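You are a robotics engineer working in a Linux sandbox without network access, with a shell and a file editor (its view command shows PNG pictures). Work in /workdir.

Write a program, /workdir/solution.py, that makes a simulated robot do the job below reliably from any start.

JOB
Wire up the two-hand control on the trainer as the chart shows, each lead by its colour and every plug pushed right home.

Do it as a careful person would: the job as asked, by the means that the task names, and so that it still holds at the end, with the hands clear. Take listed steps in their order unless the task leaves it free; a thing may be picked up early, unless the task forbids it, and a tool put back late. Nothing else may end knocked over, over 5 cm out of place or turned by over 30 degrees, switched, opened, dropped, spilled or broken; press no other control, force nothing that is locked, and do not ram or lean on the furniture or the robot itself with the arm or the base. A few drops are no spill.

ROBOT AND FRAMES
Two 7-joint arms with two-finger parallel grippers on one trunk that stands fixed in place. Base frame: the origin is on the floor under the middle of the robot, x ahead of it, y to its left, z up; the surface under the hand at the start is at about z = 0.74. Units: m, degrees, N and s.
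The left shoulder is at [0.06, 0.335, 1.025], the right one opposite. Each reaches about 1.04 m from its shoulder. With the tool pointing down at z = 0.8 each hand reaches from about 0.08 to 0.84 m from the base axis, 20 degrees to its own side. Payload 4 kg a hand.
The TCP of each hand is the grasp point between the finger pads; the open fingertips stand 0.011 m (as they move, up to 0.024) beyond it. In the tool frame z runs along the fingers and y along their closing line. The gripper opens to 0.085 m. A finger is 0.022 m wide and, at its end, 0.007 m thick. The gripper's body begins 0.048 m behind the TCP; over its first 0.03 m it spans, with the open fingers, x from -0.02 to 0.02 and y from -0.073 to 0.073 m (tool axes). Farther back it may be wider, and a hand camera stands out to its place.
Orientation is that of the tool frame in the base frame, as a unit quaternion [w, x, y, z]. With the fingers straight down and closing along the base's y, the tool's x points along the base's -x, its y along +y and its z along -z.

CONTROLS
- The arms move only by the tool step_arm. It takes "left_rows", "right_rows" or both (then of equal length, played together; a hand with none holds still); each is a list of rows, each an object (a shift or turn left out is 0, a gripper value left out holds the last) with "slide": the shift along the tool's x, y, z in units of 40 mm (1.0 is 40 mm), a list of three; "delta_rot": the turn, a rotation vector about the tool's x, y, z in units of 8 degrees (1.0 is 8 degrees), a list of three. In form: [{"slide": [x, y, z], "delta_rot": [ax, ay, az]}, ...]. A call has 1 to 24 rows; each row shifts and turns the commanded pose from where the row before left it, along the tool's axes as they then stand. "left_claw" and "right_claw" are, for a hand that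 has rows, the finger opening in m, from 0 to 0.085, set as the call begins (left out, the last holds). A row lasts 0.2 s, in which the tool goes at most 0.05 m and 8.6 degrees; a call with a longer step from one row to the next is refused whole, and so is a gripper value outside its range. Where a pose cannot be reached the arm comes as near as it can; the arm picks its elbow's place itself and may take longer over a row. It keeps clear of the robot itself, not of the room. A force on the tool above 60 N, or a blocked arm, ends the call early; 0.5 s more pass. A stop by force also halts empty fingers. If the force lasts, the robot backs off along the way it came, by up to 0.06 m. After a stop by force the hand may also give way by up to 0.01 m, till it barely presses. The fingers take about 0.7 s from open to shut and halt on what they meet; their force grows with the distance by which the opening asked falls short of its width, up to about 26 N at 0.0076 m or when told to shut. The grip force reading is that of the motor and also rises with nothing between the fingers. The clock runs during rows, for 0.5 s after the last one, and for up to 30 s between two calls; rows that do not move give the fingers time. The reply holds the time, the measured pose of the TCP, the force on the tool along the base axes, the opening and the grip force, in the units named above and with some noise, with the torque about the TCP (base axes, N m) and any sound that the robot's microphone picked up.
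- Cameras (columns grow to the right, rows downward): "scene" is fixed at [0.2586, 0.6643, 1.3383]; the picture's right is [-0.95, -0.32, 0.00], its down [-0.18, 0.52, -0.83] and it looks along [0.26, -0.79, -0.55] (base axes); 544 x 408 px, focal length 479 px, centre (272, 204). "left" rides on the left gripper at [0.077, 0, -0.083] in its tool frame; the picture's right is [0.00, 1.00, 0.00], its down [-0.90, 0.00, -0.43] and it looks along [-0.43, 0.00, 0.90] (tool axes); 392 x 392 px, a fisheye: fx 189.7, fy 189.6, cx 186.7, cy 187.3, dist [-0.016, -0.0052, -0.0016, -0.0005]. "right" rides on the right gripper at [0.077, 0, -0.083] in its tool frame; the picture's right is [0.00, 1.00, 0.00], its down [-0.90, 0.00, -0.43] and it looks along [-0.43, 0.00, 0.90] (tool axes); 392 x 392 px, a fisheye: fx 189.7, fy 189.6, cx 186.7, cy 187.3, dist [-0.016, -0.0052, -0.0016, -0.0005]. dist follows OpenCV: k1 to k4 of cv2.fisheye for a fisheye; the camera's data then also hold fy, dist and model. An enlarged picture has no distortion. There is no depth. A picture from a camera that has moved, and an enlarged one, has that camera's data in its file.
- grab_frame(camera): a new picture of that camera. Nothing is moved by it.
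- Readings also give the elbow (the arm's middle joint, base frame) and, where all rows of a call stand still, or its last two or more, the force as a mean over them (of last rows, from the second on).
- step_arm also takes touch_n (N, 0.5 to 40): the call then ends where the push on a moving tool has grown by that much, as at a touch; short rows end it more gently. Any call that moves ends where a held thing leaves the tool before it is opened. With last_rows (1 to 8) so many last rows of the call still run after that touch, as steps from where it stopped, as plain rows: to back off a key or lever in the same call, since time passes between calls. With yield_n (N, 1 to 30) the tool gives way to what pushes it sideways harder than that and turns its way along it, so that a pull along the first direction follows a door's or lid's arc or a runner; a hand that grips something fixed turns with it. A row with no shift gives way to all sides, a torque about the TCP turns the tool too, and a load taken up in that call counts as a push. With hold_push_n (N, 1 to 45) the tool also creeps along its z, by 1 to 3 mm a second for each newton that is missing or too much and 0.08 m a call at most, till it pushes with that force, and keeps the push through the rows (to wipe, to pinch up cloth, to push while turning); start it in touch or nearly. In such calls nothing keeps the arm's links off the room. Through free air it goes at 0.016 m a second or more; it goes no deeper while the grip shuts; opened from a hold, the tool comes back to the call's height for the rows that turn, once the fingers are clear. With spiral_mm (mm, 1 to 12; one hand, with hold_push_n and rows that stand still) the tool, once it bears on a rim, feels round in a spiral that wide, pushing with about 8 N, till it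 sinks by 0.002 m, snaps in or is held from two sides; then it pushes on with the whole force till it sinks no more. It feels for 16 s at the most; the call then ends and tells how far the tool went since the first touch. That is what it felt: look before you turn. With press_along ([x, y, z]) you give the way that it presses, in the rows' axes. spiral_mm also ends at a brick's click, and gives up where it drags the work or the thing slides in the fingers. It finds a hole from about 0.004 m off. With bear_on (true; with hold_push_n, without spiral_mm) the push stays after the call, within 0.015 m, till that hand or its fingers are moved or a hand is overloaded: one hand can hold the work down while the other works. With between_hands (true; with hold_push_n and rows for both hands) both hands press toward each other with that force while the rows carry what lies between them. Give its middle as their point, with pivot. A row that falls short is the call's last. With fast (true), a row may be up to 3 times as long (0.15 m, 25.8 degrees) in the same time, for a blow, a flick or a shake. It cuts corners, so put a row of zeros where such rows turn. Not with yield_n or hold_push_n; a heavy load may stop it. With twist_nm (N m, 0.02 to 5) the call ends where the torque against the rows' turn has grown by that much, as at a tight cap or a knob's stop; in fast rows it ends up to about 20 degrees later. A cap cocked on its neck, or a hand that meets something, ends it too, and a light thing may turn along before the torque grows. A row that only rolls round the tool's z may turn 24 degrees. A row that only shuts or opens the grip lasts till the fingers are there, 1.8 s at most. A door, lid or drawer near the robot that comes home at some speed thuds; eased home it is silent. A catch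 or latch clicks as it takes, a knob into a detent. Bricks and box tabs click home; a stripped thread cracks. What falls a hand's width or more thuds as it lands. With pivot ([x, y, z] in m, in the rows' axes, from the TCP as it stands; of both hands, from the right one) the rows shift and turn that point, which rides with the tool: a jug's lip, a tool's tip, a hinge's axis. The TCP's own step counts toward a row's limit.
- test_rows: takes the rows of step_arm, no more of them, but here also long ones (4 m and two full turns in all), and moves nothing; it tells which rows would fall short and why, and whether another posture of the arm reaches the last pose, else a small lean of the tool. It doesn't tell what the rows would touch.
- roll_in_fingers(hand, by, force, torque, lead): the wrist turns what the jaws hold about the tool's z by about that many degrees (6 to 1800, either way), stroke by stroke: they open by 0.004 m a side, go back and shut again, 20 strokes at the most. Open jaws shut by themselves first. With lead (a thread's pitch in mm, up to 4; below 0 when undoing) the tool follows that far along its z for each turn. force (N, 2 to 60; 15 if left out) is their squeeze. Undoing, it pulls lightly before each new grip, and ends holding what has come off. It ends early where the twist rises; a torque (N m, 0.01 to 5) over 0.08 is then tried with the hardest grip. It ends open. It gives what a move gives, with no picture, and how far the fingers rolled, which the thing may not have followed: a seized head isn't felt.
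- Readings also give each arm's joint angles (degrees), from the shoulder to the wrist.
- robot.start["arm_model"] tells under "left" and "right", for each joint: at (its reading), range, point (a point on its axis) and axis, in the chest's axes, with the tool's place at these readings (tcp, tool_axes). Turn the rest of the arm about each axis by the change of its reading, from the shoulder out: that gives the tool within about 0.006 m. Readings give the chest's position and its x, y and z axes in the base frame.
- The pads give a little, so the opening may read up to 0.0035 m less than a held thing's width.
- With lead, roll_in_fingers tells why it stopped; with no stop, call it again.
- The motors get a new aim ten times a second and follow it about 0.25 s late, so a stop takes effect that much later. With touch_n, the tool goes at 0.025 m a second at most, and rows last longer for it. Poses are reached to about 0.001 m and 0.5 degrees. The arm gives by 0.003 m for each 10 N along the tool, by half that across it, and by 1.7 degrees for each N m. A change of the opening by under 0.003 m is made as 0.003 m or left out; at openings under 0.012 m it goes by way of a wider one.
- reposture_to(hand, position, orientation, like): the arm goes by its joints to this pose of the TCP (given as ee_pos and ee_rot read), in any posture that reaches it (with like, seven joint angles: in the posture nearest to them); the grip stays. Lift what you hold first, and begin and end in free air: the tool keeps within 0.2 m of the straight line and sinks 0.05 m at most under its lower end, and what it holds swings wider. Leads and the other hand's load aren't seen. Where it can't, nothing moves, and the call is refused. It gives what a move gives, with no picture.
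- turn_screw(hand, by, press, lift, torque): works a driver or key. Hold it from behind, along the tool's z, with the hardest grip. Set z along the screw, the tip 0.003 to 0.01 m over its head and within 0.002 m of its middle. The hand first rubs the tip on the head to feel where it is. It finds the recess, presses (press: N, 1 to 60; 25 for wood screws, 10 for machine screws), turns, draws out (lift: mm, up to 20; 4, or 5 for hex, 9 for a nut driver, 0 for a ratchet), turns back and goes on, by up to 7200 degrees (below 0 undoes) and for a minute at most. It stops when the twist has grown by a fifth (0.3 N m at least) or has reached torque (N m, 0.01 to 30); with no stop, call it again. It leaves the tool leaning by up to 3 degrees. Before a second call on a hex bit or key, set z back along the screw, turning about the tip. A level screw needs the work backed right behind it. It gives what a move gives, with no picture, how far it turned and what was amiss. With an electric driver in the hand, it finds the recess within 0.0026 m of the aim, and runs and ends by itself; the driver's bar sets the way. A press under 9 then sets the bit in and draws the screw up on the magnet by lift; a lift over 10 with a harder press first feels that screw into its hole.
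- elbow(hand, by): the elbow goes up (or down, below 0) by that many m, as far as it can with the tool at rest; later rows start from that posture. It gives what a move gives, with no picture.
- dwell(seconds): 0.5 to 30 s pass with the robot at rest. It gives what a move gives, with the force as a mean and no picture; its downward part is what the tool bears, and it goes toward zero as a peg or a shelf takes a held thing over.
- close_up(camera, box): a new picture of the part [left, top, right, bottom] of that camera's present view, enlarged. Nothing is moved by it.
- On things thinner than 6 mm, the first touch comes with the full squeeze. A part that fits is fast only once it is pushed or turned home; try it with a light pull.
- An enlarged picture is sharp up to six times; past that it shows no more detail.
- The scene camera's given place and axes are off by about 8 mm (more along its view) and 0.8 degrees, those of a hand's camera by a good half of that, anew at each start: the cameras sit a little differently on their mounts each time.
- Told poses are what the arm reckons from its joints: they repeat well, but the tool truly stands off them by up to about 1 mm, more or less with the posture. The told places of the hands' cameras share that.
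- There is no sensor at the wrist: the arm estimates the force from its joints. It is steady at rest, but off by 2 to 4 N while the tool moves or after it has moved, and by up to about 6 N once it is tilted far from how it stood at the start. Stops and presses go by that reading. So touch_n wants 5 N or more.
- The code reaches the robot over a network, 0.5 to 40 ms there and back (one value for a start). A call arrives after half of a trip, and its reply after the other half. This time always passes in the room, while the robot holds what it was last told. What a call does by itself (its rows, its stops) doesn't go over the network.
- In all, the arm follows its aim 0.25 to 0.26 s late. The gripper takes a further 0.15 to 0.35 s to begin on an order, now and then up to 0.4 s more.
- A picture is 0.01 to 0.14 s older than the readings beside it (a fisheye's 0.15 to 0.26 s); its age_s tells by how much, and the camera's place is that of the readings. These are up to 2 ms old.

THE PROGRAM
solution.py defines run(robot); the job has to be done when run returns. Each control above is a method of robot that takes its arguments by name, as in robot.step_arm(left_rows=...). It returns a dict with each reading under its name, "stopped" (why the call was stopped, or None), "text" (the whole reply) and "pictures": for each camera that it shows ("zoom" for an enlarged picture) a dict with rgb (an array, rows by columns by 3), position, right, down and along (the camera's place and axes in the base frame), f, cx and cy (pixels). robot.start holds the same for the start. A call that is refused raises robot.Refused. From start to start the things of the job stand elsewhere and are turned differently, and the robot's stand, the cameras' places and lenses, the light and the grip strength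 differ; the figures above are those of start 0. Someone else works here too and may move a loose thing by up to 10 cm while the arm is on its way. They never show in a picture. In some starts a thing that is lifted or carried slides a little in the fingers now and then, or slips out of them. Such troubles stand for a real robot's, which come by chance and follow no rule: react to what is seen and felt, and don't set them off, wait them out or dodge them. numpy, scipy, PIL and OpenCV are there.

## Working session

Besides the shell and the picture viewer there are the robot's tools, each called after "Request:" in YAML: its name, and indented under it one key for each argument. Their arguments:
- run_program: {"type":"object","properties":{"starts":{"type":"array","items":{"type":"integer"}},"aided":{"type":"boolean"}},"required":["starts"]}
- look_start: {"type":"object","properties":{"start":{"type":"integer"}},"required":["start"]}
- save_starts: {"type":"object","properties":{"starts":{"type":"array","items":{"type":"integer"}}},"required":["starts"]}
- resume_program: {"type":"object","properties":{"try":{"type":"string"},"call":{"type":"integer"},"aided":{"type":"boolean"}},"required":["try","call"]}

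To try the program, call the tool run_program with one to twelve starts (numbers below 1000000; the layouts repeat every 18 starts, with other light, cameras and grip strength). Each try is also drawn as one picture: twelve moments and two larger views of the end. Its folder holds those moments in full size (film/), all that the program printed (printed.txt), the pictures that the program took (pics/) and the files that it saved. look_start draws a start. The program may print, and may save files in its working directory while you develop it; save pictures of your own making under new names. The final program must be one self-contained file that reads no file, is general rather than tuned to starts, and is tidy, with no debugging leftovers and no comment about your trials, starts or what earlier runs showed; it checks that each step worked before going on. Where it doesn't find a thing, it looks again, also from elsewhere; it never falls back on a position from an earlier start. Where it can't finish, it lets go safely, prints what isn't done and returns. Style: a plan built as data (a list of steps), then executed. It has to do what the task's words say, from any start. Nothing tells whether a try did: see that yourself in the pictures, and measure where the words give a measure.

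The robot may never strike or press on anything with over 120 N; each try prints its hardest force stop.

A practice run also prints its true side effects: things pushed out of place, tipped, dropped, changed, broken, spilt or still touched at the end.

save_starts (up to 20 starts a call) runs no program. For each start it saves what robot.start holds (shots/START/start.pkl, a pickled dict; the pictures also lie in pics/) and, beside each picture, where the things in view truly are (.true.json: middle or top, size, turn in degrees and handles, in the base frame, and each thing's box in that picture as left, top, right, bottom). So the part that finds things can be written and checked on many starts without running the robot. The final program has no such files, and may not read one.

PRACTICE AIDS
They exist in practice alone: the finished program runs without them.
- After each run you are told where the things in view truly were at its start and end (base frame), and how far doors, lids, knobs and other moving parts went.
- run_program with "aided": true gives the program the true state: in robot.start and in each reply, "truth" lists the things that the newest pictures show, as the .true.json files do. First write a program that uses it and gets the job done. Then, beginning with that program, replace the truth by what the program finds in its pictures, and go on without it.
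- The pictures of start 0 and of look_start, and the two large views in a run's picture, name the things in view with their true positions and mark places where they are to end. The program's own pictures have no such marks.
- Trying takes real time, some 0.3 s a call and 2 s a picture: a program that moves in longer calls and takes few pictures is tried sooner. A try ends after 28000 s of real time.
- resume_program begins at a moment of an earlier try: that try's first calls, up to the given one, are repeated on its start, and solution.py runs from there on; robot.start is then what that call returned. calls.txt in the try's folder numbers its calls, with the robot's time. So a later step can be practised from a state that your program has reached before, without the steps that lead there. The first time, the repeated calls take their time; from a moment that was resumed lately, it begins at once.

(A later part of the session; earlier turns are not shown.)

```bash
cd /workdir && cat src/f_job.py
```

```text
# ----------------------------------------------------------------------------------------
# The job
# ----------------------------------------------------------------------------------------

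Step = namedtuple("Step", "action colour socket", defaults=(None, None))

LOOKOUTS = [(-0.06, 0.08), (-0.06, -0.08), (-0.06, 0.27), (-0.06, -0.27), (0.03, 0.34), (0.03, -0.34),
            (-0.08, 0.44), (-0.08, -0.44), (-0.13, 0.17), (-0.13, -0.17), (0.02, 0.02)]
UPRIGHT = tool_at(0, 0, 0)
SLIDES = [np.array([along, 0, sag, 0, rise, 0]) for rise in (0, -12, 12, -28, 28)
          for along, sag in ((0, 0), (0.005, 0), (-0.005, 0), (0, -0.004))]


def apart(a, b):
    """Whether two poses of a held plug differ by more than their measuring does."""
    return np.linalg.norm(a.p - b.p) > 0.002 or angle_between(a, b) > 4


def plug_at(socket, gap=0.0):
    """The pose of a plug that lacks so much of being home."""
    return placed(-BODY_HALF - gap, SOCKETS[socket], SOCKET_Z)


class Job:
    """The steps' actions. Each checks its own result and raises Trouble if that is wanting."""

    def __init__(self, robot):
        self.robot = robot
        self.hands = [Hand(robot, "left"), Hand(robot, "right")]
        self.hand = None  # the hand at work; the other one is parked
        self.wiring = {}
        self.seated = set()  # the sockets in which a plug sticks
        self.pressed = {}  # socket: the count of pops heard when its plug went home, None if it has not yet
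        self.misses = 0  # grips that failed since the last good one

    # -- the hands

    def heard(self, sound):
        return sum(hand.heard.count(sound) for hand in self.hands)

    def withdraw(self, hand, out):
        """Take the hand high above the table's front, so far out to its side."""
        goal = hand.bench.inverse() @ tool_at(0.43, out * hand.outward, TABLE_Z + 0.3, 80 * out * hand.outward)
        hand.move(*hand.way_to(goal, height=0.2), claw=OPEN)
        hand.relax()
        if np.linalg.norm(hand.pose.p - goal.p) > 0.08:
            raise Trouble(f"the {hand.side} hand does not get clear")

    def park(self, hand):
        self.withdraw(hand, 0.48)
        hand.limber_up()

    def make_room(self, step):
        for hand in self.hands:
            self.park(hand)

    def use(self, hand):
        if self.hand not in (hand, None):
            self.park(self.hand)
        self.hand = hand
        return hand

    def hands_for(self, *places, heading=0.0):
        """Both hands, the one that is better placed for these places first; each wrist turns most freely outward."""
        return sorted(self.hands, key=lambda hand: max(map(hand.stretch, places))
                      - 0.0006 * heading * hand.outward - 0.06 * (hand is self.hand))

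    def blinds(self):
        """The boxes in front of which no loose plug is looked for."""
        plugs = [((-0.043, SOCKETS[s] - 0.008, 0.032), (0.0, SOCKETS[s] + 0.008, 0.048)) for s in self.seated]
        return grown(TRAINER + plugs, 0.002) + [CHART_ZONE]

    def obstacles(self):
        return TRAINER + [((-0.045, SOCKETS[s] - 0.006, 0.0), (0.0, SOCKETS[s] + 0.006, 0.046)) for s in self.seated]

    def let_go(self):
        """Put down whatever the working hand holds and lift it clear."""
        hand = self.hand
        if hand is None:
            return
        hand.relax()
        if hand.width < 0.02 and hand.reading("finger_force") > 8:
            here = hand.pose
            if here.p[2] > 0.04 and abs(here.p[1]) < 0.27 and here.p[0] > LANE_X:
                hand.move(here.shifted((LANE_X - here.p[0]) * X), step=0.005, touch_n=25)
            if hand.width > 0.002:
                hand.move(hand.target.shifted((0.028 - hand.target.p[2]) * Z), step=0.005, touch_n=6)
            hand.move(claw=0.024, rest=3)
        hand.move(hand.target.shifted(max(TRAVEL_Z - hand.target.p[2], 0) * Z), step=0.02)

    # -- the trainer and its chart

    def find_trainer(self, step):
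        """Find the trainer by its keys, then let each hand measure it by its sockets."""
        pictures = [self.robot.start["pictures"][name] for name in ("left", "right", "scene")]
        rough = next(filter(None, map(bench_from_keys, pictures)), None) or self.look_for_keys()
        for hand in self.hands[::-1]:
            hand.bench = rough
            self.use(hand)
            sightings = []
            for x, y, heading, lean in ((-0.07, 0, 0, 40), (-0.05, -0.13, 0, 10), (-0.05, 0, 30, 20), (-0.05, 0, -30, 20),
                                        (-0.04, 0, 0, 0), (-0.05, 0.13, 0, 10)):
                if hand.travel([tool_at(x, y * hand.outward, TRAVEL_Z, heading * share, lean) for share in (1, 0.5)]):
                    view = hand.look()
                    collars = find_collars(view)
                    if collars:
                        sightings.append((view.picture, collars))
                        hand.bench, hand.mount, error = fit_bench(sightings, rough)
            if len(sightings) < 3 or error > 0.6:
                raise Trouble("the trainer's sockets are not seen clearly")
            rough = hand.bench

    def look_for_keys(self):
        for hand, x, y in itertools.product(self.hands, (0.5, 0.4, 0.6), (0.0, 0.15)):
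            if self.use(hand).travel([hand.bench.inverse() @ tool_at(x, y * hand.outward, TABLE_Z + 0.32)]):
                rough = bench_from_keys(hand.look().picture)
                if rough:
                    return rough
        raise Trouble("the trainer is not to be seen")

    def study_chart(self, step):
        hand = self.hand
        for x, y, z, lean in ((0, 0, 0.22, 55), (0, 0.1, 0.24, 50), (0, -0.1, 0.24, 50), (-0.04, 0, 0.27, 40)):
            if hand.travel([tool_at(x, y, z, 0, lean)]):
                self.wiring = read_chart(hand.zoom(np.array([0.25, y, 0.14]), 0.27))
                if self.wiring:
                    return
        raise Trouble("the chart cannot be read")

    # -- taking a plug

    def search(self, colour, side):
        """Likely loose plugs of this colour, the one farthest to this side first."""
        loose = len(set(self.wiring[colour]) - self.seated)
        likely = sum(SOCKETS[socket] for socket in self.wiring[colour]) + 0.01 * self.hand.outward
        spots = []
        for looks, (x, y) in enumerate(sorted(LOOKOUTS, key=lambda at: abs(at[1] - likely) + 2 * abs(at[0] + 0.06))):
            hand = self.use(self.hands_for([x, y, 0])[0])
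            if hand.travel([tool_at(x, y, 0.17, heading * hand.outward) for heading in (0, 30)], claw=OPEN):
                view = hand.look()
                spots = distinct(spots + spot_plugs(view, colour, view.camera.p + 0.03 * X, 0.28, self.blinds()))
            sure = [pose for score, pose in spots if score > 0.86][:loose]
            if len(sure) == loose or (sure and looks > 3):
                break
        sure.sort(key=lambda pose: -side * pose.p[1])
        return sure + [pose for _, pose in spots[len(sure):len(sure) + 6]]

    def inspect(self, colour, spot):
        """Look closely at a likely plug; give its pose and the picture, or None."""
        hand = self.hand
        x, y = min(spot.p[0] + 0.05, 0.03), spot.p[1]
        goals = [tool_at(x - back, y - aside * hand.outward, TRAVEL_Z, heading * hand.outward)
                 for back, aside, heading in ((0, 0, 0), (0, 0, 30), (0.05, 0, 0), (0.06, 0.05, 30), (0.03, -0.08, 0))]
        if not hand.travel(goals, claw=OPEN):
            return None
        view = hand.zoom(spot.p, 0.055)
        guesses = [pose for _, pose in spot_plugs(view, colour, spot.p, 0.06, self.blinds())[:2]] + [spot]
        plug, share = max((fit_loose_plug(view, colour, guess) for guess in guesses),
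                          key=lambda fit: fit[1] - 6 * np.linalg.norm((fit[0].p - spot.p)[:2]))
        plugged = any(np.linalg.norm(plug.p - plug_at(socket, 0.005).p) < 0.012 for socket in SOCKETS)
        return (plug, view) if share > 0.55 and not plugged else None

    def choose_grip(self, colour, plug, view):
        hand = self.hand
        cord = Patch(hand.look(), plug.p, 0.14, self.blinds()).follow_cord(colour, plug)
        options = grips(plug, cord, Patch(view, plug.p, 0.06, self.blinds()), colour, self.obstacles())
        beyond = set()
        for grip in itertools.islice(options, 4 * self.misses, None):
            posture = tuple(grip.tool.R.round(1).ravel())
            if posture not in beyond:
                if hand.reaches(*hand.way_to(grip.tool)):
                    return grip
                beyond.add(posture)
            if len(beyond) > 30:
                break
        return None

    def take(self, colour, socket, shunned=None):
        """Lift the loose plug that is to go to this socket; give its pose in the hand and the grip."""
        for spot in self.search(colour, 1 if socket == self.wiring[colour][0] else -1):
            hands = self.hands_for(spot.p, plug_at(socket).p, heading=spot.heading)
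            for hand in sorted(hands, key=lambda hand: hand is shunned):
                self.use(hand)
                seen = self.inspect(colour, spot)
                grip = seen and self.choose_grip(colour, *seen)
                if grip:
                    return self.grasp(colour, seen[0], grip), grip
                if not seen and np.linalg.norm(hand.pose.p[:2] - spot.p[:2]) < 0.13:
                    break
        self.misses = 0
        raise Trouble(f"no loose {colour} plug can be taken")

    def grasp(self, colour, plug, grip):
        hand, tool = self.hand, grip.tool
        hand.go(*hand.way_to(tool.shifted(0.04 * Z)), claw=grip.opening)
        if not grip.on_cord:
            again, share = fit_plug(hand.zoom(plug.p, 0.04), colour, plug, (0.005, 0.005, 0.001, 8, 3, 2))
            if share < 0.4 or np.linalg.norm(again.p - plug.p) > 0.005:
                raise Trouble(f"the {colour} plug has moved")
            tool, plug = tool.shifted((again.p - plug.p) * [1, 1, 0]), again
        self.misses += 1
        hand.go(tool.shifted(0.02 * Z), rest=1)
        down = hand.move(tool.shifted(hand.target.p - hand.pose.p), step=0.005, touch_n=8)
        if not down and hand.pose.p[2] > tool.p[2] + 0.003:
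            raise Trouble(f"something is in the way beside the {colour} plug")
        if not down:
            hand.move(hand.pose.shifted(0.001 * Z))
        hand.move(claw=0.0, rest=4)
        if not (0.001 < hand.width < 0.009 if grip.on_cord else 0.0115 < hand.width < 0.0146):
            hand.move(claw=grip.opening, rest=3)
            raise Trouble(f"the fingers shut at {hand.width * 1000:.1f} mm on the {colour} lead")
        lying = (hand.pose @ UPRIGHT).inverse() @ (grip.spot if grip.on_cord else plug)
        here = hand.target
        lifted = here.shifted((CARRY_Z - here.p[2]) * Z)
        self.carry(lifted, lifted.shifted(min(LANE_X - here.p[0], 0) * X))
        self.misses = 0
        return UPRIGHT @ placed(lying.p[0], 0, lying.p[2], 0, lying.rise)

    def carry(self, *poses):
        """Move what the hand holds, gently enough to notice a snag."""
        self.hand.go(*poses, step=0.02, touch_n=10)
        if self.hand.width < 0.001:
            raise Trouble("the plug slipped out of the fingers")

    def in_hand(self, colour, held, view=None):
        """The plug's pose in the hand as the camera sees it now."""
        hand = self.hand
        guess = hand.pose @ held
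        view = view or hand.zoom(guess.p, 0.032)
        plug, share = fit_plug(view, colour, guess, (0.002, 0.002, 0.001, 1.5, 2, 1), where="held")
        if share < 0.8:
            slid, slid_share = fit_plug(view, colour, guess, (0.008, 0.002, 0.004, 1.5, 20, 1), SLIDES, where="held")
            plug = slid if slid_share > share + 0.08 and apart(slid, guess) else guess
            share = max(share, slid_share)
        if share < 0.45:
            raise Trouble(f"the {colour} plug is not seen in the fingers")
        return hand.pose.inverse() @ plug

    def lay_down(self, colour, held, x, y, sideways=0.05):
        """Lay the held plug, pointing at the trainer, on a free place near x, y."""
        hand = self.hand
        heading = (hand.pose @ held).heading
        turned = [heading * share for share in (0, 0.25, 0.5, 0.75, 1)]
        ways = [placed(x, y, CARRY_Z - 0.019, heading) @ held.inverse() for heading in turned]
        over = next((way for way in ways if hand.reaches(way, way.shifted(-0.06 * Z))), hand.target)
        self.carry(over)
        patch = Patch(hand.look(), (hand.pose @ held).p, 0.12, self.blinds())
        taken, room = patch.others(colour), grid((hand.pose @ held).p - 0.005 * X, X, Y, 36, 26, 0.002)
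        shifts = [np.array([dx, dy, 0]) for dx in (0, -0.02, -0.04, 0.015) for dy in np.linspace(-sideways, sideways, 7)]
        over = over.shifted(min(shifts, key=lambda by: patch.at(taken, room + by).mean() + 0.6 * np.linalg.norm(by)))
        drop = min((over @ held).p[2] - PLUG_HALF, over.carry(gripper_points(hand.width))[:, 2].min()) - 0.001
        self.carry(over, over.shifted((0.02 - drop) * Z))
        hand.move(over.shifted(-drop * Z), step=0.005, touch_n=6)
        hand.move(claw=hand.width + 0.012, rest=3)
        hand.go(hand.target.shifted((TRAVEL_Z - hand.target.p[2]) * Z), step=0.02)

    # -- plugging

    def can_plug(self, held, socket):
        """Whether a plug that is held like this can be pushed home."""
        tool = plug_at(socket) @ held.inverse()
        grip = (tool @ UPRIGHT).inverse() @ plug_at(socket)
        return (-16 < grip.rise < 10 and -0.007 < grip.p[0] < 0.011 and grip.p[2] > -0.0245
                and clearance(tool.carry(gripper_points(0.023)), self.obstacles()) > 0.0008)

    def insert(self, colour, socket, held):
        """Line the held plug up with the socket by eye and push it home; give held anew if that fails."""
        hand = self.hand
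        before = plug_at(socket, PIN + 0.005).shifted(0.0015 * Z)  # here the plug's front shows against bare panel
        self.carry(tool_at(LANE_X, before.p[1], CARRY_Z), tool_at(LANE_X - 0.005, before.p[1], CARRY_Z - 0.01))
        held = self.in_hand(colour, held)
        for _ in range(4):
            if not self.can_plug(held, socket):
                break
            self.carry(before.shifted(-0.012 * X + 0.004 * Z) @ held.inverse(), before @ held.inverse())
            hand.settle(before @ held.inverse(), 0.001)
            view = hand.zoom(before.p + 0.010 * X, 0.037)
            held, reckoned = self.in_hand(colour, held, view), held
            if apart(held, reckoned):
                continue
            middle, share = fit_socket(view, SOCKETS[socket])
            start = plug_at(socket, PIN + 0.003)
            if share > 0.5:
                start = start.shifted((middle - start.p) * [0, 1, 1])
            start = start @ held.inverse()
            hand.go(start, step=0.005)
            hand.settle(start)
            if self.enter():
                self.push_home(socket, start.p[0] + PIN + 0.003)
                return None
            hand.move(start.shifted(-0.012 * X), step=0.004)
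            held = self.in_hand(colour, held)
        self.carry(hand.target.shifted((LANE_X - hand.target.p[0]) * X))
        return held

    def enter(self):
        """Slide the pin into the socket that lies just before it, feeling for the hole if need be; tell whether it went."""
        hand = self.hand
        start = hand.pose.p[0]
        hand.move(hand.target.shifted(0.011 * X), step=0.002)
        if hand.pose.p[0] - start > 0.0058:
            return True
        hand.move(hand.pose.shifted(0.001 * X), rest=1)
        hand.move(rest=6, hold_push_n=22, spiral_mm=4, press_along=(hand.pose.R.T @ X).tolist())
        hand.relax()
        return hand.pose.p[0] - start > 0.0075

    def push_home(self, socket, end):
        """Push the held plug harder and harder, till it snaps in with the TCP at about x = end."""
        hand, snaps = self.hand, self.heard("snap")
        self.pressed[socket] = None
        for squeeze in (0.011, 0.014, 0.018):
            hand.move(hand.target.shifted((end + squeeze - hand.target.p[0]) * X), step=0.002)
            if self.heard("snap") > snaps:
                self.pressed[socket] = self.heard("pop")
            if self.heard("snap") > snaps or hand.force[0] < -38:
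                break
        hand.move(hand.target.shifted((hand.pose.p[0] - hand.target.p[0]) * X), step=0.004)

    def release(self):
        hand = self.hand
        hand.move(claw=0.023, rest=3)
        hand.go(hand.target.shifted((TRAVEL_Z - hand.target.p[2]) * Z), step=0.015)

    def plug_in_socket(self, colour, socket):
        """The pose of the plug that sticks in this socket, seen from above, or None."""
        home = plug_at(socket)
        hand = self.use(self.hands_for(home.p)[0])
        starts = [np.array([-gap, 0, 0, 0, 0, 0]) for gap in (0, 0.004, 0.008, 0.012)]
        for x, aside in ((0.0, 0.0), (0.015, 0.03), (-0.01, -0.03)):
            if hand.travel([tool_at(x, home.p[1] + aside, TRAVEL_Z)], claw=0.06):
                view = hand.zoom(home.p, 0.04)
                plug, share = fit_plug(view, colour, home, (0.02, 0.002, 0.0006, 3, 2, 1), starts, "plugged")
                if share > 0.55 and abs(plug.p[1] - home.p[1]) < 0.004:
                    return plug
        return None

    def is_home(self, colour, socket):
        """Whether the plug is right home. One that only sticks in the socket is pressed anew, lastly from behind."""
        for behind in (0.003, 0.003, BODY_HALF + 0.012, BODY_HALF + 0.012, None):
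            plug = self.plug_in_socket(colour, socket)
            if plug is None:
                self.seated.discard(socket)
                return False
            self.seated.add(socket)
            gap = -BODY_HALF - plug.p[0]
            if gap < 0.001 and self.pressed[socket] == self.heard("pop"):
                return True
            if behind is None:
                raise Trouble(f"the {colour} plug does not go home in {socket}")
            hand, tool = self.hand, tool_at(plug.p[0] - behind, plug.p[1], SOCKET_Z + 0.019)
            hand.go(*hand.way_to(tool.shifted(0.025 * Z)), claw=0.023)
            hand.go(tool, step=0.005, touch_n=8)
            hand.settle(tool)
            hand.move(claw=0.0, rest=4)
            self.push_home(socket, tool.p[0] + gap)
            self.release()
            if gap < 0.001:
                self.pressed[socket] = self.heard("pop")

    def connect(self, step):
        """Plug one end of a lead into its socket. A plug that sits badly in the fingers is laid down and taken anew."""
        colour, socket = step.colour, step.socket
        if socket in self.pressed and self.is_home(colour, socket):
            return
        shunned = None
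        for attempt in range(4):
            held, grip = self.take(colour, socket, shunned)
            hand = self.hand
            lifted = (hand.pose @ held).p
            in_reach = hand.reaches(tool_at(LANE_X, SOCKETS[socket], CARRY_Z), plug_at(socket, -0.015) @ held.inverse())
            if in_reach and not grip.on_cord and self.can_plug(held, socket):
                held = self.insert(colour, socket, held)
                if held is None:
                    self.release()
                    if self.is_home(colour, socket):
                        return
                    raise Trouble(f"the {colour} plug did not stay in {socket}")
            self.lay_down(colour, held, LANE_X - 0.04 * grip.on_cord, lifted[1])
            shunned = hand if attempt or not in_reach else None
        raise Trouble(f"the {colour} plug found no good hold")

    def set_aside(self, step):
        """Lay a lead's free end beside its plugged end, out of the way of the other leads."""
        held, grip = self.take(step.colour, step.socket)
        beside = SOCKETS[step.socket] - np.sign(SOCKETS[step.socket]) * 0.036
        self.lay_down(step.colour, held if grip.on_cord else self.in_hand(step.colour, held), -0.10, beside, 0.012)

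    def stand_clear(self, step):
        for hand in sorted(self.hands, key=lambda hand: hand is not self.hand):
            self.withdraw(hand, 0.2)

    def execute(self, plan, tries=5):
        """Carry out the steps in turn, each till it works; give those that did not."""
        undone = []
        for step in plan:
            for _ in range(tries):
                try:
                    step.action(self, step)
                    break
                except (Trouble, self.robot.Refused) as trouble:
                    print(f"{step.action.__name__} {step.colour or ''} {step.socket or ''}: {trouble}")
                    self.let_go()
            else:
                undone.append(step)
        return undone


def wiring_plan(wiring):
    """The steps of the wiring, in an order in which no plugged lead comes to lie on a loose one.

    The longest lead spans the others' sockets. Its left end goes in first and its right end waits beside
    that, till the leads that lie clear of it are in. Each lead's inner socket is served first.
    """
    def places(colour):
        return [SOCKETS[socket] for socket in wiring[colour]]

    def both_ends(colours):
        return [Step(Job.connect, colour, socket) for colour in colours
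                for socket in sorted(wiring[colour], key=lambda socket: abs(SOCKETS[socket]))]

    longest = max(wiring, key=lambda colour: np.ptp(places(colour)))
    first, last = wiring[longest]
    others = sorted(set(wiring) - {longest}, key=lambda colour: abs(sum(places(colour))))
    clear = [colour for colour in others if max(places(colour)) < SOCKETS[first] - 0.06]
    return ([Step(Job.connect, longest, first), Step(Job.set_aside, longest, first)] + both_ends(clear)
            + [Step(Job.connect, longest, last)] + both_ends(colour for colour in others if colour not in clear))


def run(robot):
    job = Job(robot)
    job.execute([Step(Job.make_room)], tries=2)
    if job.execute([Step(Job.find_trainer)], tries=2) or job.execute([Step(Job.study_chart)], tries=2):
        print("Not done: no lead is plugged in.")
    else:
        plan = wiring_plan(job.wiring)
        job.execute(plan)
        review = sorted((step for step in plan if step.action is Job.connect), key=lambda step: -SOCKETS[step.socket])
        for step in job.execute(review, tries=3):
            print(f"Not done: the {step.colour} plug is not home in {step.socket}.")
    job.execute([Step(Job.stand_clear)], tries=2)
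```

```bash
cd /workdir && cat src/a_core.py && cat build.sh && cat src/z_dev.py
```

```text
"""Wire up the two-hand control on the trainer.

All places are in the bench frame: its origin lies on the table under the middle of the
trainer's face, x points into the trainer, y to the left and z up.
"""
import itertools
from collections import namedtuple

import cv2
import numpy as np
from scipy import ndimage
from scipy.optimize import least_squares
from scipy.spatial.transform import Rotation

# ----------------------------------------------------------------------------------------
# The things' own dimensions (m)
# ----------------------------------------------------------------------------------------

TABLE_Z = 0.74
SOCKETS = {  # label: place along the face, left to right
    "LEFT KEY 11": 0.1833, "LEFT KEY 12": 0.1473, "LEFT KEY 14": 0.1113,
    "SUPPLY 24V": 0.062, "SUPPLY 0V": 0.026, "VALVE A2": -0.026, "VALVE A1": -0.062,
    "RIGHT KEY 11": -0.1113, "RIGHT KEY 12": -0.1473, "RIGHT KEY 14": -0.1833,
}
SOCKET_Z = 0.040
COLLAR = 0.018  # diameter of the disc round a socket
KEY = np.array([0.055, 0.1475, 0.084])  # the left green key; the right one mirrors it
TRAINER = [  # boxes as (low corner, high corner): modules, base plate, keys, valve
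    ((0.0, -0.205, 0.0), (0.085, 0.205, 0.076)),
    ((0.0, -0.229, 0.0), (0.085, 0.229, 0.004)),
    ((0.040, 0.132, 0.07), (0.070, 0.163, 0.090)),
    ((0.040, -0.163, 0.07), (0.070, -0.132, 0.090)),
    ((0.040, -0.072, 0.07), (0.075, -0.012, 0.100)),
]
CHART_ZONE = ((0.10, -0.29, 0.0), (0.45, 0.29, 0.27))

PLUG_HALF = 0.0065  # half the width of a plug's square body
BODY_HALF = 0.015  # half the body's length; a plug's place is the middle of its body
PIN = 0.014
CONE = 0.010

TRAVEL_Z = 0.125  # the TCP's height at which empty fingers pass over the trainer
CARRY_Z = 0.085  # the TCP's height at which a held plug passes over plugged leads
LANE_X = -0.09  # plugs are carried along the face at this distance
OPEN = 0.085
POSTURE = [-55, 20, -55, 90, 15, 80, 150]  # joint angles with elbow up and out and room to turn

COLOURS = ("red", "yellow", "blue", "black")
X, Y, Z = np.eye(3)


class Trouble(Exception):
    """A step did not work."""


# ----------------------------------------------------------------------------------------
# Geometry
# ----------------------------------------------------------------------------------------

class Pose(namedtuple("Pose", "p R")):
    """A place and its axes (the columns of R)."""

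    def __matmul__(self, other):
        return Pose(self.p + self.R @ other.p, self.R @ other.R)

    def inverse(self):
        return Pose(-self.R.T @ self.p, self.R.T)

    def carry(self, points):
        return np.asarray(points) @ self.R.T + self.p

    def shifted(self, by):
        return Pose(self.p + by, self.R)

    @property
    def heading(self):
        return np.degrees(np.arctan2(self.R[1, 0], self.R[0, 0]))

    @property
    def rise(self):
        return np.degrees(np.arcsin(self.R[2, 0]))


def turn(heading=0.0, rise=0.0, roll=0.0):
    """Axes whose x has this heading and rises by so many degrees."""
    return Rotation.from_euler("ZYX", [heading, -rise, roll], degrees=True).as_matrix()


def placed(x, y, z, heading=0.0, rise=0.0, roll=0.0):
    return Pose(np.array([x, y, z], float), turn(heading, rise, roll))


def tool_at(x, y, z, heading=0.0, lean=0.0, roll=0.0):
    """A tool pose: fingers down, leaning forward by lean, the camera behind them."""
    return Pose(np.array([x, y, z], float), turn(heading, lean, roll) @ np.diag([-1.0, 1.0, -1.0]))


def angle_between(a, b):
    return np.degrees(Rotation.from_matrix(a.R.T @ b.R).magnitude())


def wrap(degrees):
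    return (degrees + 180.0) % 360.0 - 180.0


def grown(boxes, margin):
    return [(np.subtract(low, margin), np.add(high, margin)) for low, high in boxes]


def rays_hit(eye, rays, boxes):
    """Which rays from eye meet any of the boxes."""
    inverse = 1.0 / np.where(np.abs(rays) < 1e-9, 1e-9, rays)
    hit = np.zeros(rays.shape[:-1], bool)
    for low, high in boxes:
        a, b = (np.array(low) - eye) * inverse, (np.array(high) - eye) * inverse
        hit |= np.maximum(np.minimum(a, b).max(-1), 0.0) < np.maximum(a, b).min(-1)
    return hit


def clearance(points, boxes):
    """The least distance from the points to the boxes; below 0 if one lies inside."""
    least = np.inf
    for low, high in boxes:
        gap = np.maximum(np.array(low) - points, points - np.array(high))
        least = min(least, (np.linalg.norm(np.maximum(gap, 0), axis=-1) + np.minimum(gap.max(-1), 0)).min())
    return least


def fingertip_z(width):
    """How far the fingertips stand beyond the TCP at this opening."""
    return np.sqrt(0.0571 ** 2 - (width / 2 - 0.005) ** 2) - 0.0329


def gripper_boxes(width):
    """The gripper with its camera, as boxes in the tool frame."""
    half, tip = width / 2, fingertip_z(width)
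    side = [((-0.011, half, tip - 0.037), (0.011, half + 0.007, tip)),
            ((-0.008, half, tip - 0.037), (0.008, half + 0.014, tip - 0.006)),
            ((-0.014, half, tip - 0.058), (0.014, half + 0.016, tip - 0.035)),
            ((-0.012, half, tip - 0.060), (0.012, half + 0.036, tip - 0.041)),
            ((-0.012, half, tip - 0.078), (0.012, min(half + 0.046, 0.075), tip - 0.060)),
            ((-0.012, 0.0, -0.100), (0.012, 0.062 + half / 3, tip - 0.076)),
            ((-0.020, 0.007, -0.085), (0.020, half + 0.014, tip - 0.058))]
    mirrored = [((a[0], -b[1], a[2]), (b[0], -a[1], b[2])) for a, b in side]
    return side + mirrored + [((-0.012, -0.02, -0.10), (0.012, 0.02, -0.047)),
                              ((-0.038, -0.04, -0.20), (0.038, 0.04, -0.098)),
                              ((-0.055, -0.013, -0.12), (-0.03, 0.013, -0.082))]


CAMERA_BOX = ((0.06, -0.016, -0.116), (0.099, 0.016, -0.080))


# ----------------------------------------------------------------------------------------
# Pictures
# ----------------------------------------------------------------------------------------

class View:
    """A picture with its camera's pose in the bench frame."""

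    def __init__(self, picture, bench, mount=np.zeros(6)):
        self.picture = picture
        self.rgb = picture.get("rgb")
        told = Pose(np.array(picture["position"]),
                    np.column_stack([picture[axis] for axis in ("right", "down", "along")]))
        self.camera = bench.inverse() @ told @ Pose(mount[:3], Rotation.from_rotvec(mount[3:]).as_matrix())
        self.focal = np.array([picture["f"], picture.get("fy", picture["f"])])
        self.centre = np.array([picture["cx"], picture["cy"]]) - 0.5
        self.dist = picture["dist"] if picture.get("model") == "fisheye" else None

    def _bent(self, angle):
        return angle * np.polyval([*self.dist[::-1], 1.0], angle ** 2)

    def project(self, points):
        local = (np.asarray(points) - self.camera.p) @ self.camera.R
        if self.dist is None:
            return self.centre + self.focal * local[..., :2] / np.maximum(local[..., 2:], 1e-6)
        radius = np.linalg.norm(local[..., :2], axis=-1, keepdims=True) + 1e-12
        return self.centre + self.focal * local[..., :2] / radius * self._bent(np.arctan2(radius, local[..., 2:]))

    def rays(self, pixels):
        flat = (np.asarray(pixels) - self.centre) / self.focal
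        if self.dist is None:
            local = np.concatenate([flat, np.ones_like(flat[..., :1])], -1)
        else:
            radius = np.linalg.norm(flat, axis=-1, keepdims=True) + 1e-12
            angles = np.linspace(0, 1.5, 300)
            angle = np.interp(radius, self._bent(angles), angles)
            local = np.concatenate([flat / radius * np.sin(angle), np.cos(angle)], -1)
        return local @ self.camera.R.T

    def on_plane(self, pixels, axis, level):
        """Where the pixels' rays meet the plane on which this coordinate has this level."""
        rays = self.rays(pixels)
        return self.camera.p + rays * ((level - self.camera.p[axis]) / rays[..., axis])[..., None]

    def sample(self, image, points):
        """The image's values at a grid of points, 0 where they are out of view."""
        pixels = self.project(points).astype(np.float32)
        return cv2.remap(image, pixels[..., 0], pixels[..., 1], cv2.INTER_LINEAR)

    def balanced(self):
        """The picture in units of its own white."""
        rgb = self.rgb.astype(np.float32)
        top = rgb.max(-1)
        pale = rgb[(top - rgb.min(-1) < 0.4 * top) & (top > 12)]
        light = pale.sum(-1)
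        low, high = np.percentile(light, [84, 94])
        return rgb / pale[(light >= low) & (light <= high)].mean(0)


def grid(origin, across, down, columns, rows, step):
    """A grid of points round origin, as an array of rows by columns by 3."""
    a = (np.arange(columns) - (columns - 1) / 2) * step
    b = (np.arange(rows) - (rows - 1) / 2) * step
    return np.asarray(origin) + a[None, :, None] * across + b[:, None, None] * down


# ----------------------------------------------------------------------------------------
# A hand
# ----------------------------------------------------------------------------------------

class Hand:
    """One arm with its gripper and camera, worked in the bench frame as this arm reckons it."""

    def __init__(self, robot, side):
        self.robot, self.side = robot, side
        self.outward = 1.0 if side == "left" else -1.0
        self.reply = robot.start
        self.bench = placed(0, 0, TABLE_Z)
        self.mount = np.zeros(6)  # how far the camera truly sits off its told pose
        self.aim = self._measured()
        self.heard = ""
        self.shoulder = np.add(robot.start["chest position"], robot.start["arm_model"][side]["point"][1])
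        self.lens = robot.start["pictures"][side]
        self.camera_on_tool = self.aim.inverse() @ View(self.lens, placed(0, 0, 0)).camera

    def reading(self, name):
        return self.reply[f"{self.side}_{name}"]

    def _measured(self):
        w, x, y, z = self.reading("ee_rot")
        return Pose(np.array(self.reading("ee_pos")), Rotation.from_quat([x, y, z, w]).as_matrix())

    @property
    def pose(self):
        return self.bench.inverse() @ self._measured()

    @property
    def target(self):
        return self.bench.inverse() @ self.aim

    @property
    def width(self):
        return self.reading("width")

    @property
    def force(self):
        return self.bench.R.T @ self.reading("force")

    def stretch(self, place):
        """How far out from the shoulder the place lies."""
        return np.linalg.norm((self.bench.carry(place) - self.shoulder)[:2])

    def _rows(self, poses, step, swing):
        rows, here = [], self.aim
        for goal in (self.bench @ pose for pose in poses):
            twist = Rotation.from_matrix(here.R.T @ goal.R).as_rotvec()
            count = int(max(np.linalg.norm(goal.p - here.p) / step, np.degrees(np.linalg.norm(twist)) / swing) + 0.9999)
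            for i in range(count):
                axes = here.R @ Rotation.from_rotvec(twist * i / count).as_matrix()
                rows.append({"slide": (axes.T @ (goal.p - here.p) / count / 0.04).tolist(),
                             "delta_rot": (np.degrees(twist) / count / 8).tolist()})
            here = goal
        return rows, here

    def reaches(self, *poses):
        """Whether the arm could go through these poses from where it stands."""
        rows, _ = self._rows(poses, step=0.3, swing=60)
        try:
            return not rows or "fall short" not in self.robot.test_rows(**{f"{self.side}_rows": rows})["text"]
        except self.robot.Refused:
            return False

    def move(self, *poses, claw=None, step=0.035, rest=2, **options):
        """Go through the poses and rest there; tell whether no stop cut it short."""
        rows, self.aim = self._rows(poses, step, swing=7.5)
        rows += [{"slide": [0, 0, 0]}] * rest
        if claw is not None:
            options[f"{self.side}_claw"] = claw
        for i in range(0, len(rows), 24):
            self.reply = self.robot.step_arm(**{f"{self.side}_rows": rows[i:i + 24]}, **options)
            self.heard += "".join(line for line in self.reply["text"].splitlines() if line.startswith("heard"))
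            if self.reply["stopped"]:
                self.relax()
                return False
        return True

    def relax(self):
        """Reckon on from where the tool is."""
        self.aim = self._measured()

    def go(self, *poses, **options):
        """Move through free air; it is trouble if the tool does not get there."""
        for way in (poses, poses[-1:]):
            if not self.move(*way, **options):
                raise Trouble(f"the {self.side} hand was stopped: {self.reply['stopped']}")
            if np.linalg.norm(self.pose.p - self.target.p) < 0.005 and angle_between(self.pose, self.target) < 3:
                return
            self.relax()
        raise Trouble(f"the {self.side} hand fell short")

    def way_to(self, goal, height=TRAVEL_Z):
        """A way that rises clear of the trainer, crosses over and comes down to the goal."""
        here = self.target
        height = max(height, min(here.p[2], goal.p[2]))
        up, over = (pose.shifted(max(height - pose.p[2], 0) * Z) for pose in (here, goal))
        return [up, over, goal]

    def travel(self, goals, **options):
        """Go to the first of the goals that is in reach; tell whether one was."""
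        for goal in goals:
            if self.reaches(*self.way_to(goal)):
                self.go(*self.way_to(goal), **options)
                return True
        return False

    def settle(self, goal, within=0.0005):
        """Trim the aim until the tool is measured at the goal."""
        for _ in range(3):
            off = goal.p - self.pose.p
            if np.abs(off).max() < within:
                break
            self.go(self.target.shifted(off))

    def limber_up(self):
        """Bring the arm into its freest posture without shifting the tool; this needs free air."""
        if np.abs(np.subtract(self.reading("joint angles"), POSTURE)).max() > 50:
            self.reply = self.robot.reposture_to(hand=self.side, position=self.reading("ee_pos"),
                                                 orientation=self.reading("ee_rot"), like=POSTURE)
            self.relax()

    def _view(self, picture):
        view = View(picture, self.bench, self.mount)
        view.tool, view.width = self.pose, self.width
        return view

    def look(self):
        return self._view(self.robot.grab_frame(camera=self.side)["pictures"][self.side])

    def zoom(self, point, radius):
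        """An enlarged picture that shows so much round the point."""
        wide = self._view(self.lens)
        wide.camera = self.pose @ self.camera_on_tool @ Pose(self.mount[:3], np.eye(3))
        half = max(33.0, wide.focal[0] * radius / np.linalg.norm(point - wide.camera.p))
        u, v = np.clip(wide.project(point), half, self.lens["rgb"].shape[0] - half)
        box = [int(u - half), int(v - half), int(u + half), int(v + half)]
        return self._view(self.robot.close_up(camera=self.side, box=box)["pictures"]["zoom"])


#!/bin/sh
cd /workdir
if [ "$1" = final ]; then cat src/a_core.py src/b_trainer.py src/d_chart.py src/c_plugs.py src/e_grips.py src/f_job.py > solution.py
else cat src/a_core.py src/b_trainer.py src/d_chart.py src/c_plugs.py src/e_grips.py src/f_job.py src/z_dev.py > solution.py; fi
python3 -m py_compile solution.py && wc -l solution.py


# ---- development hooks
import time as _time, pickle as _pickle
np.set_printoptions(precision=1,suppress=True,linewidth=200)
_LOG=open('log.txt','w');_V=[]
def _p(*a):
    print(f"[{_J.hand.reply['time_s'] if _J and _J.hand else 0:.0f}]",*a,file=_LOG,flush=True)
_J=None
def _fmt(p): return f"({p.p[0]*1000:.1f},{p.p[1]*1000:.1f},{p.p[2]*1000:.1f} h{p.heading:.1f} r{p.rise:.1f})"
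def _wrap(cls,name,after=None,before=None):
    f=getattr(cls,name)
    def g(self,*a,**k):
        if before:before(self,*a,**k)
        r=f(self,*a,**k)
        if after:after(self,r,*a,**k)
        return r
    g.__name__=name;setattr(cls,name,g)
def _init(s,r,*a):
    global _J;_J=s
_wrap(Job,'__init__',_init)
_wrap(Job,'connect',before=lambda s,st:_p('== connect',st.colour,st.socket))
_wrap(Job,'set_aside',before=lambda s,st:_p('== aside'))
_wrap(Job,'let_go',before=lambda s:_p('!! let_go',__import__('sys').exc_info()[1]))
_wrap(Job,'find_trainer',lambda s,r,st:[_p('bench',h.side,(h.bench.p*1000),round(h.bench.heading,2),h.mount[:3]*1000,np.degrees(h.mount[3:])) for h in s.hands])
_wrap(Job,'search',lambda s,r,*a:_p('search',a,[_fmt(p) for p in r[:3]]))
def _g(s,r,c,plug,v):
    if r is None:_p('grip NONE',s.hand.side);return
    e=Rotation.from_matrix((plug.inverse()@r.tool@UPRIGHT).R).as_euler('ZYX',degrees=True)
    _p('grip',s.hand.side,_fmt(plug),'along %.0f skew %.0f lean %.0f roll %.0f w %.0f z %.1f'%((plug.inverse()@r.spot).p[0]*1000,e[0],-e[1],e[2],r.opening*1000,r.tool.p[2]*1000),'CORD'*r.on_cord)
_wrap(Job,'choose_grip',_g)
_wrap(Job,'grasp',lambda s,r,*a:_p('held',_fmt(UPRIGHT@r),s.hand.width))
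_wrap(Job,'lay_down',before=lambda s,c,h,*a:_p('lay_down',a))
_wrap(Job,'push_home',lambda s,r,so,e:_p('push','snap'*(s.pressed[so] is not None),'end',_fmt(s.hand.pose@UPRIGHT),'ff',s.hand.reading('finger_force')))
_wrap(Job,'enter',before=lambda s:_p('start',_fmt(s.hand.pose@UPRIGHT)))
_wrap(Hand,'limber_up',lambda h,r:_p('  parked',h.side,np.round(h.reading('joint angles'))),lambda h:_p('  parking',h.side,np.round(h.reading('joint angles'))))
def _mv(h,r,*a,**k):
    if not r or k.get('step')==0.002 or 'spiral_mm' in k or 'heard' in h.reply['text']:
        _p('  move',h.side,k,_fmt(h.pose@UPRIGHT),'F',h.force,'w',h.width,h.reply['stopped'] or '',[l for l in h.reply['text'].splitlines() if l.startswith('heard')] or '')
_wrap(Hand,'move',_mv)
_reaches=Hand.reaches
def _re(h,*p):
    r=_reaches(h,*p)
    if not r:
        try:t=h.robot.test_rows(**{f"{h.side}_rows":h._rows(p,0.3,60)[0]})['text']
        except Exception as e:t=str(e)
        _p('  noreach',h.side,_fmt(p[-1]@UPRIGHT),h.reading('joint angles'),t[20:260])
    return r
Hand.reaches=_re
def _vw(h,v,pic):
    if pic is not h.lens:
        v.n=len(_V);_V.append(dict(pic=pic,tool=tuple(v.tool),width=v.width,side=h.side,bench=tuple(h.bench),mount=h.mount,t=h.reply['time_s'],fits=[]))
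_wrap(Hand,'_view',_vw)
_fit_plug=fit_plug
def fit_plug(view,colour,guess,give,starts=(np.zeros(6),),where='loose'):
    r=_fit_plug(view,colour,guess,give,starts,where);held=where=='held'
    if where=='loose' and r[1]<0.5 and give[0]==0.01:return r
    _V[view.n]['fits'].append((colour,tuple(guess),tuple(r[0]),r[1],held,give))
    _p('  fit v%d'%view.n,colour,'held' if held else '',_fmt((view.tool@UPRIGHT).inverse()@r[0] if held else r[0]),'%.2f'%r[1]);return r
_fit_socket=fit_socket
def fit_socket(view,place):
    r=_fit_socket(view,place);_p('  socket',(r[0]-[0,place,SOCKET_Z])*1000,'%.2f'%r[1]);return r
_run=run
def run(robot):
    t0=_time.time()
    try:_run(robot)
    finally:
        _pickle.dump(_V,open('views.pkl','wb'));print('seated',len(_J.seated),'views',len(_V),'real %.0f s'%(_time.time()-t0))
```

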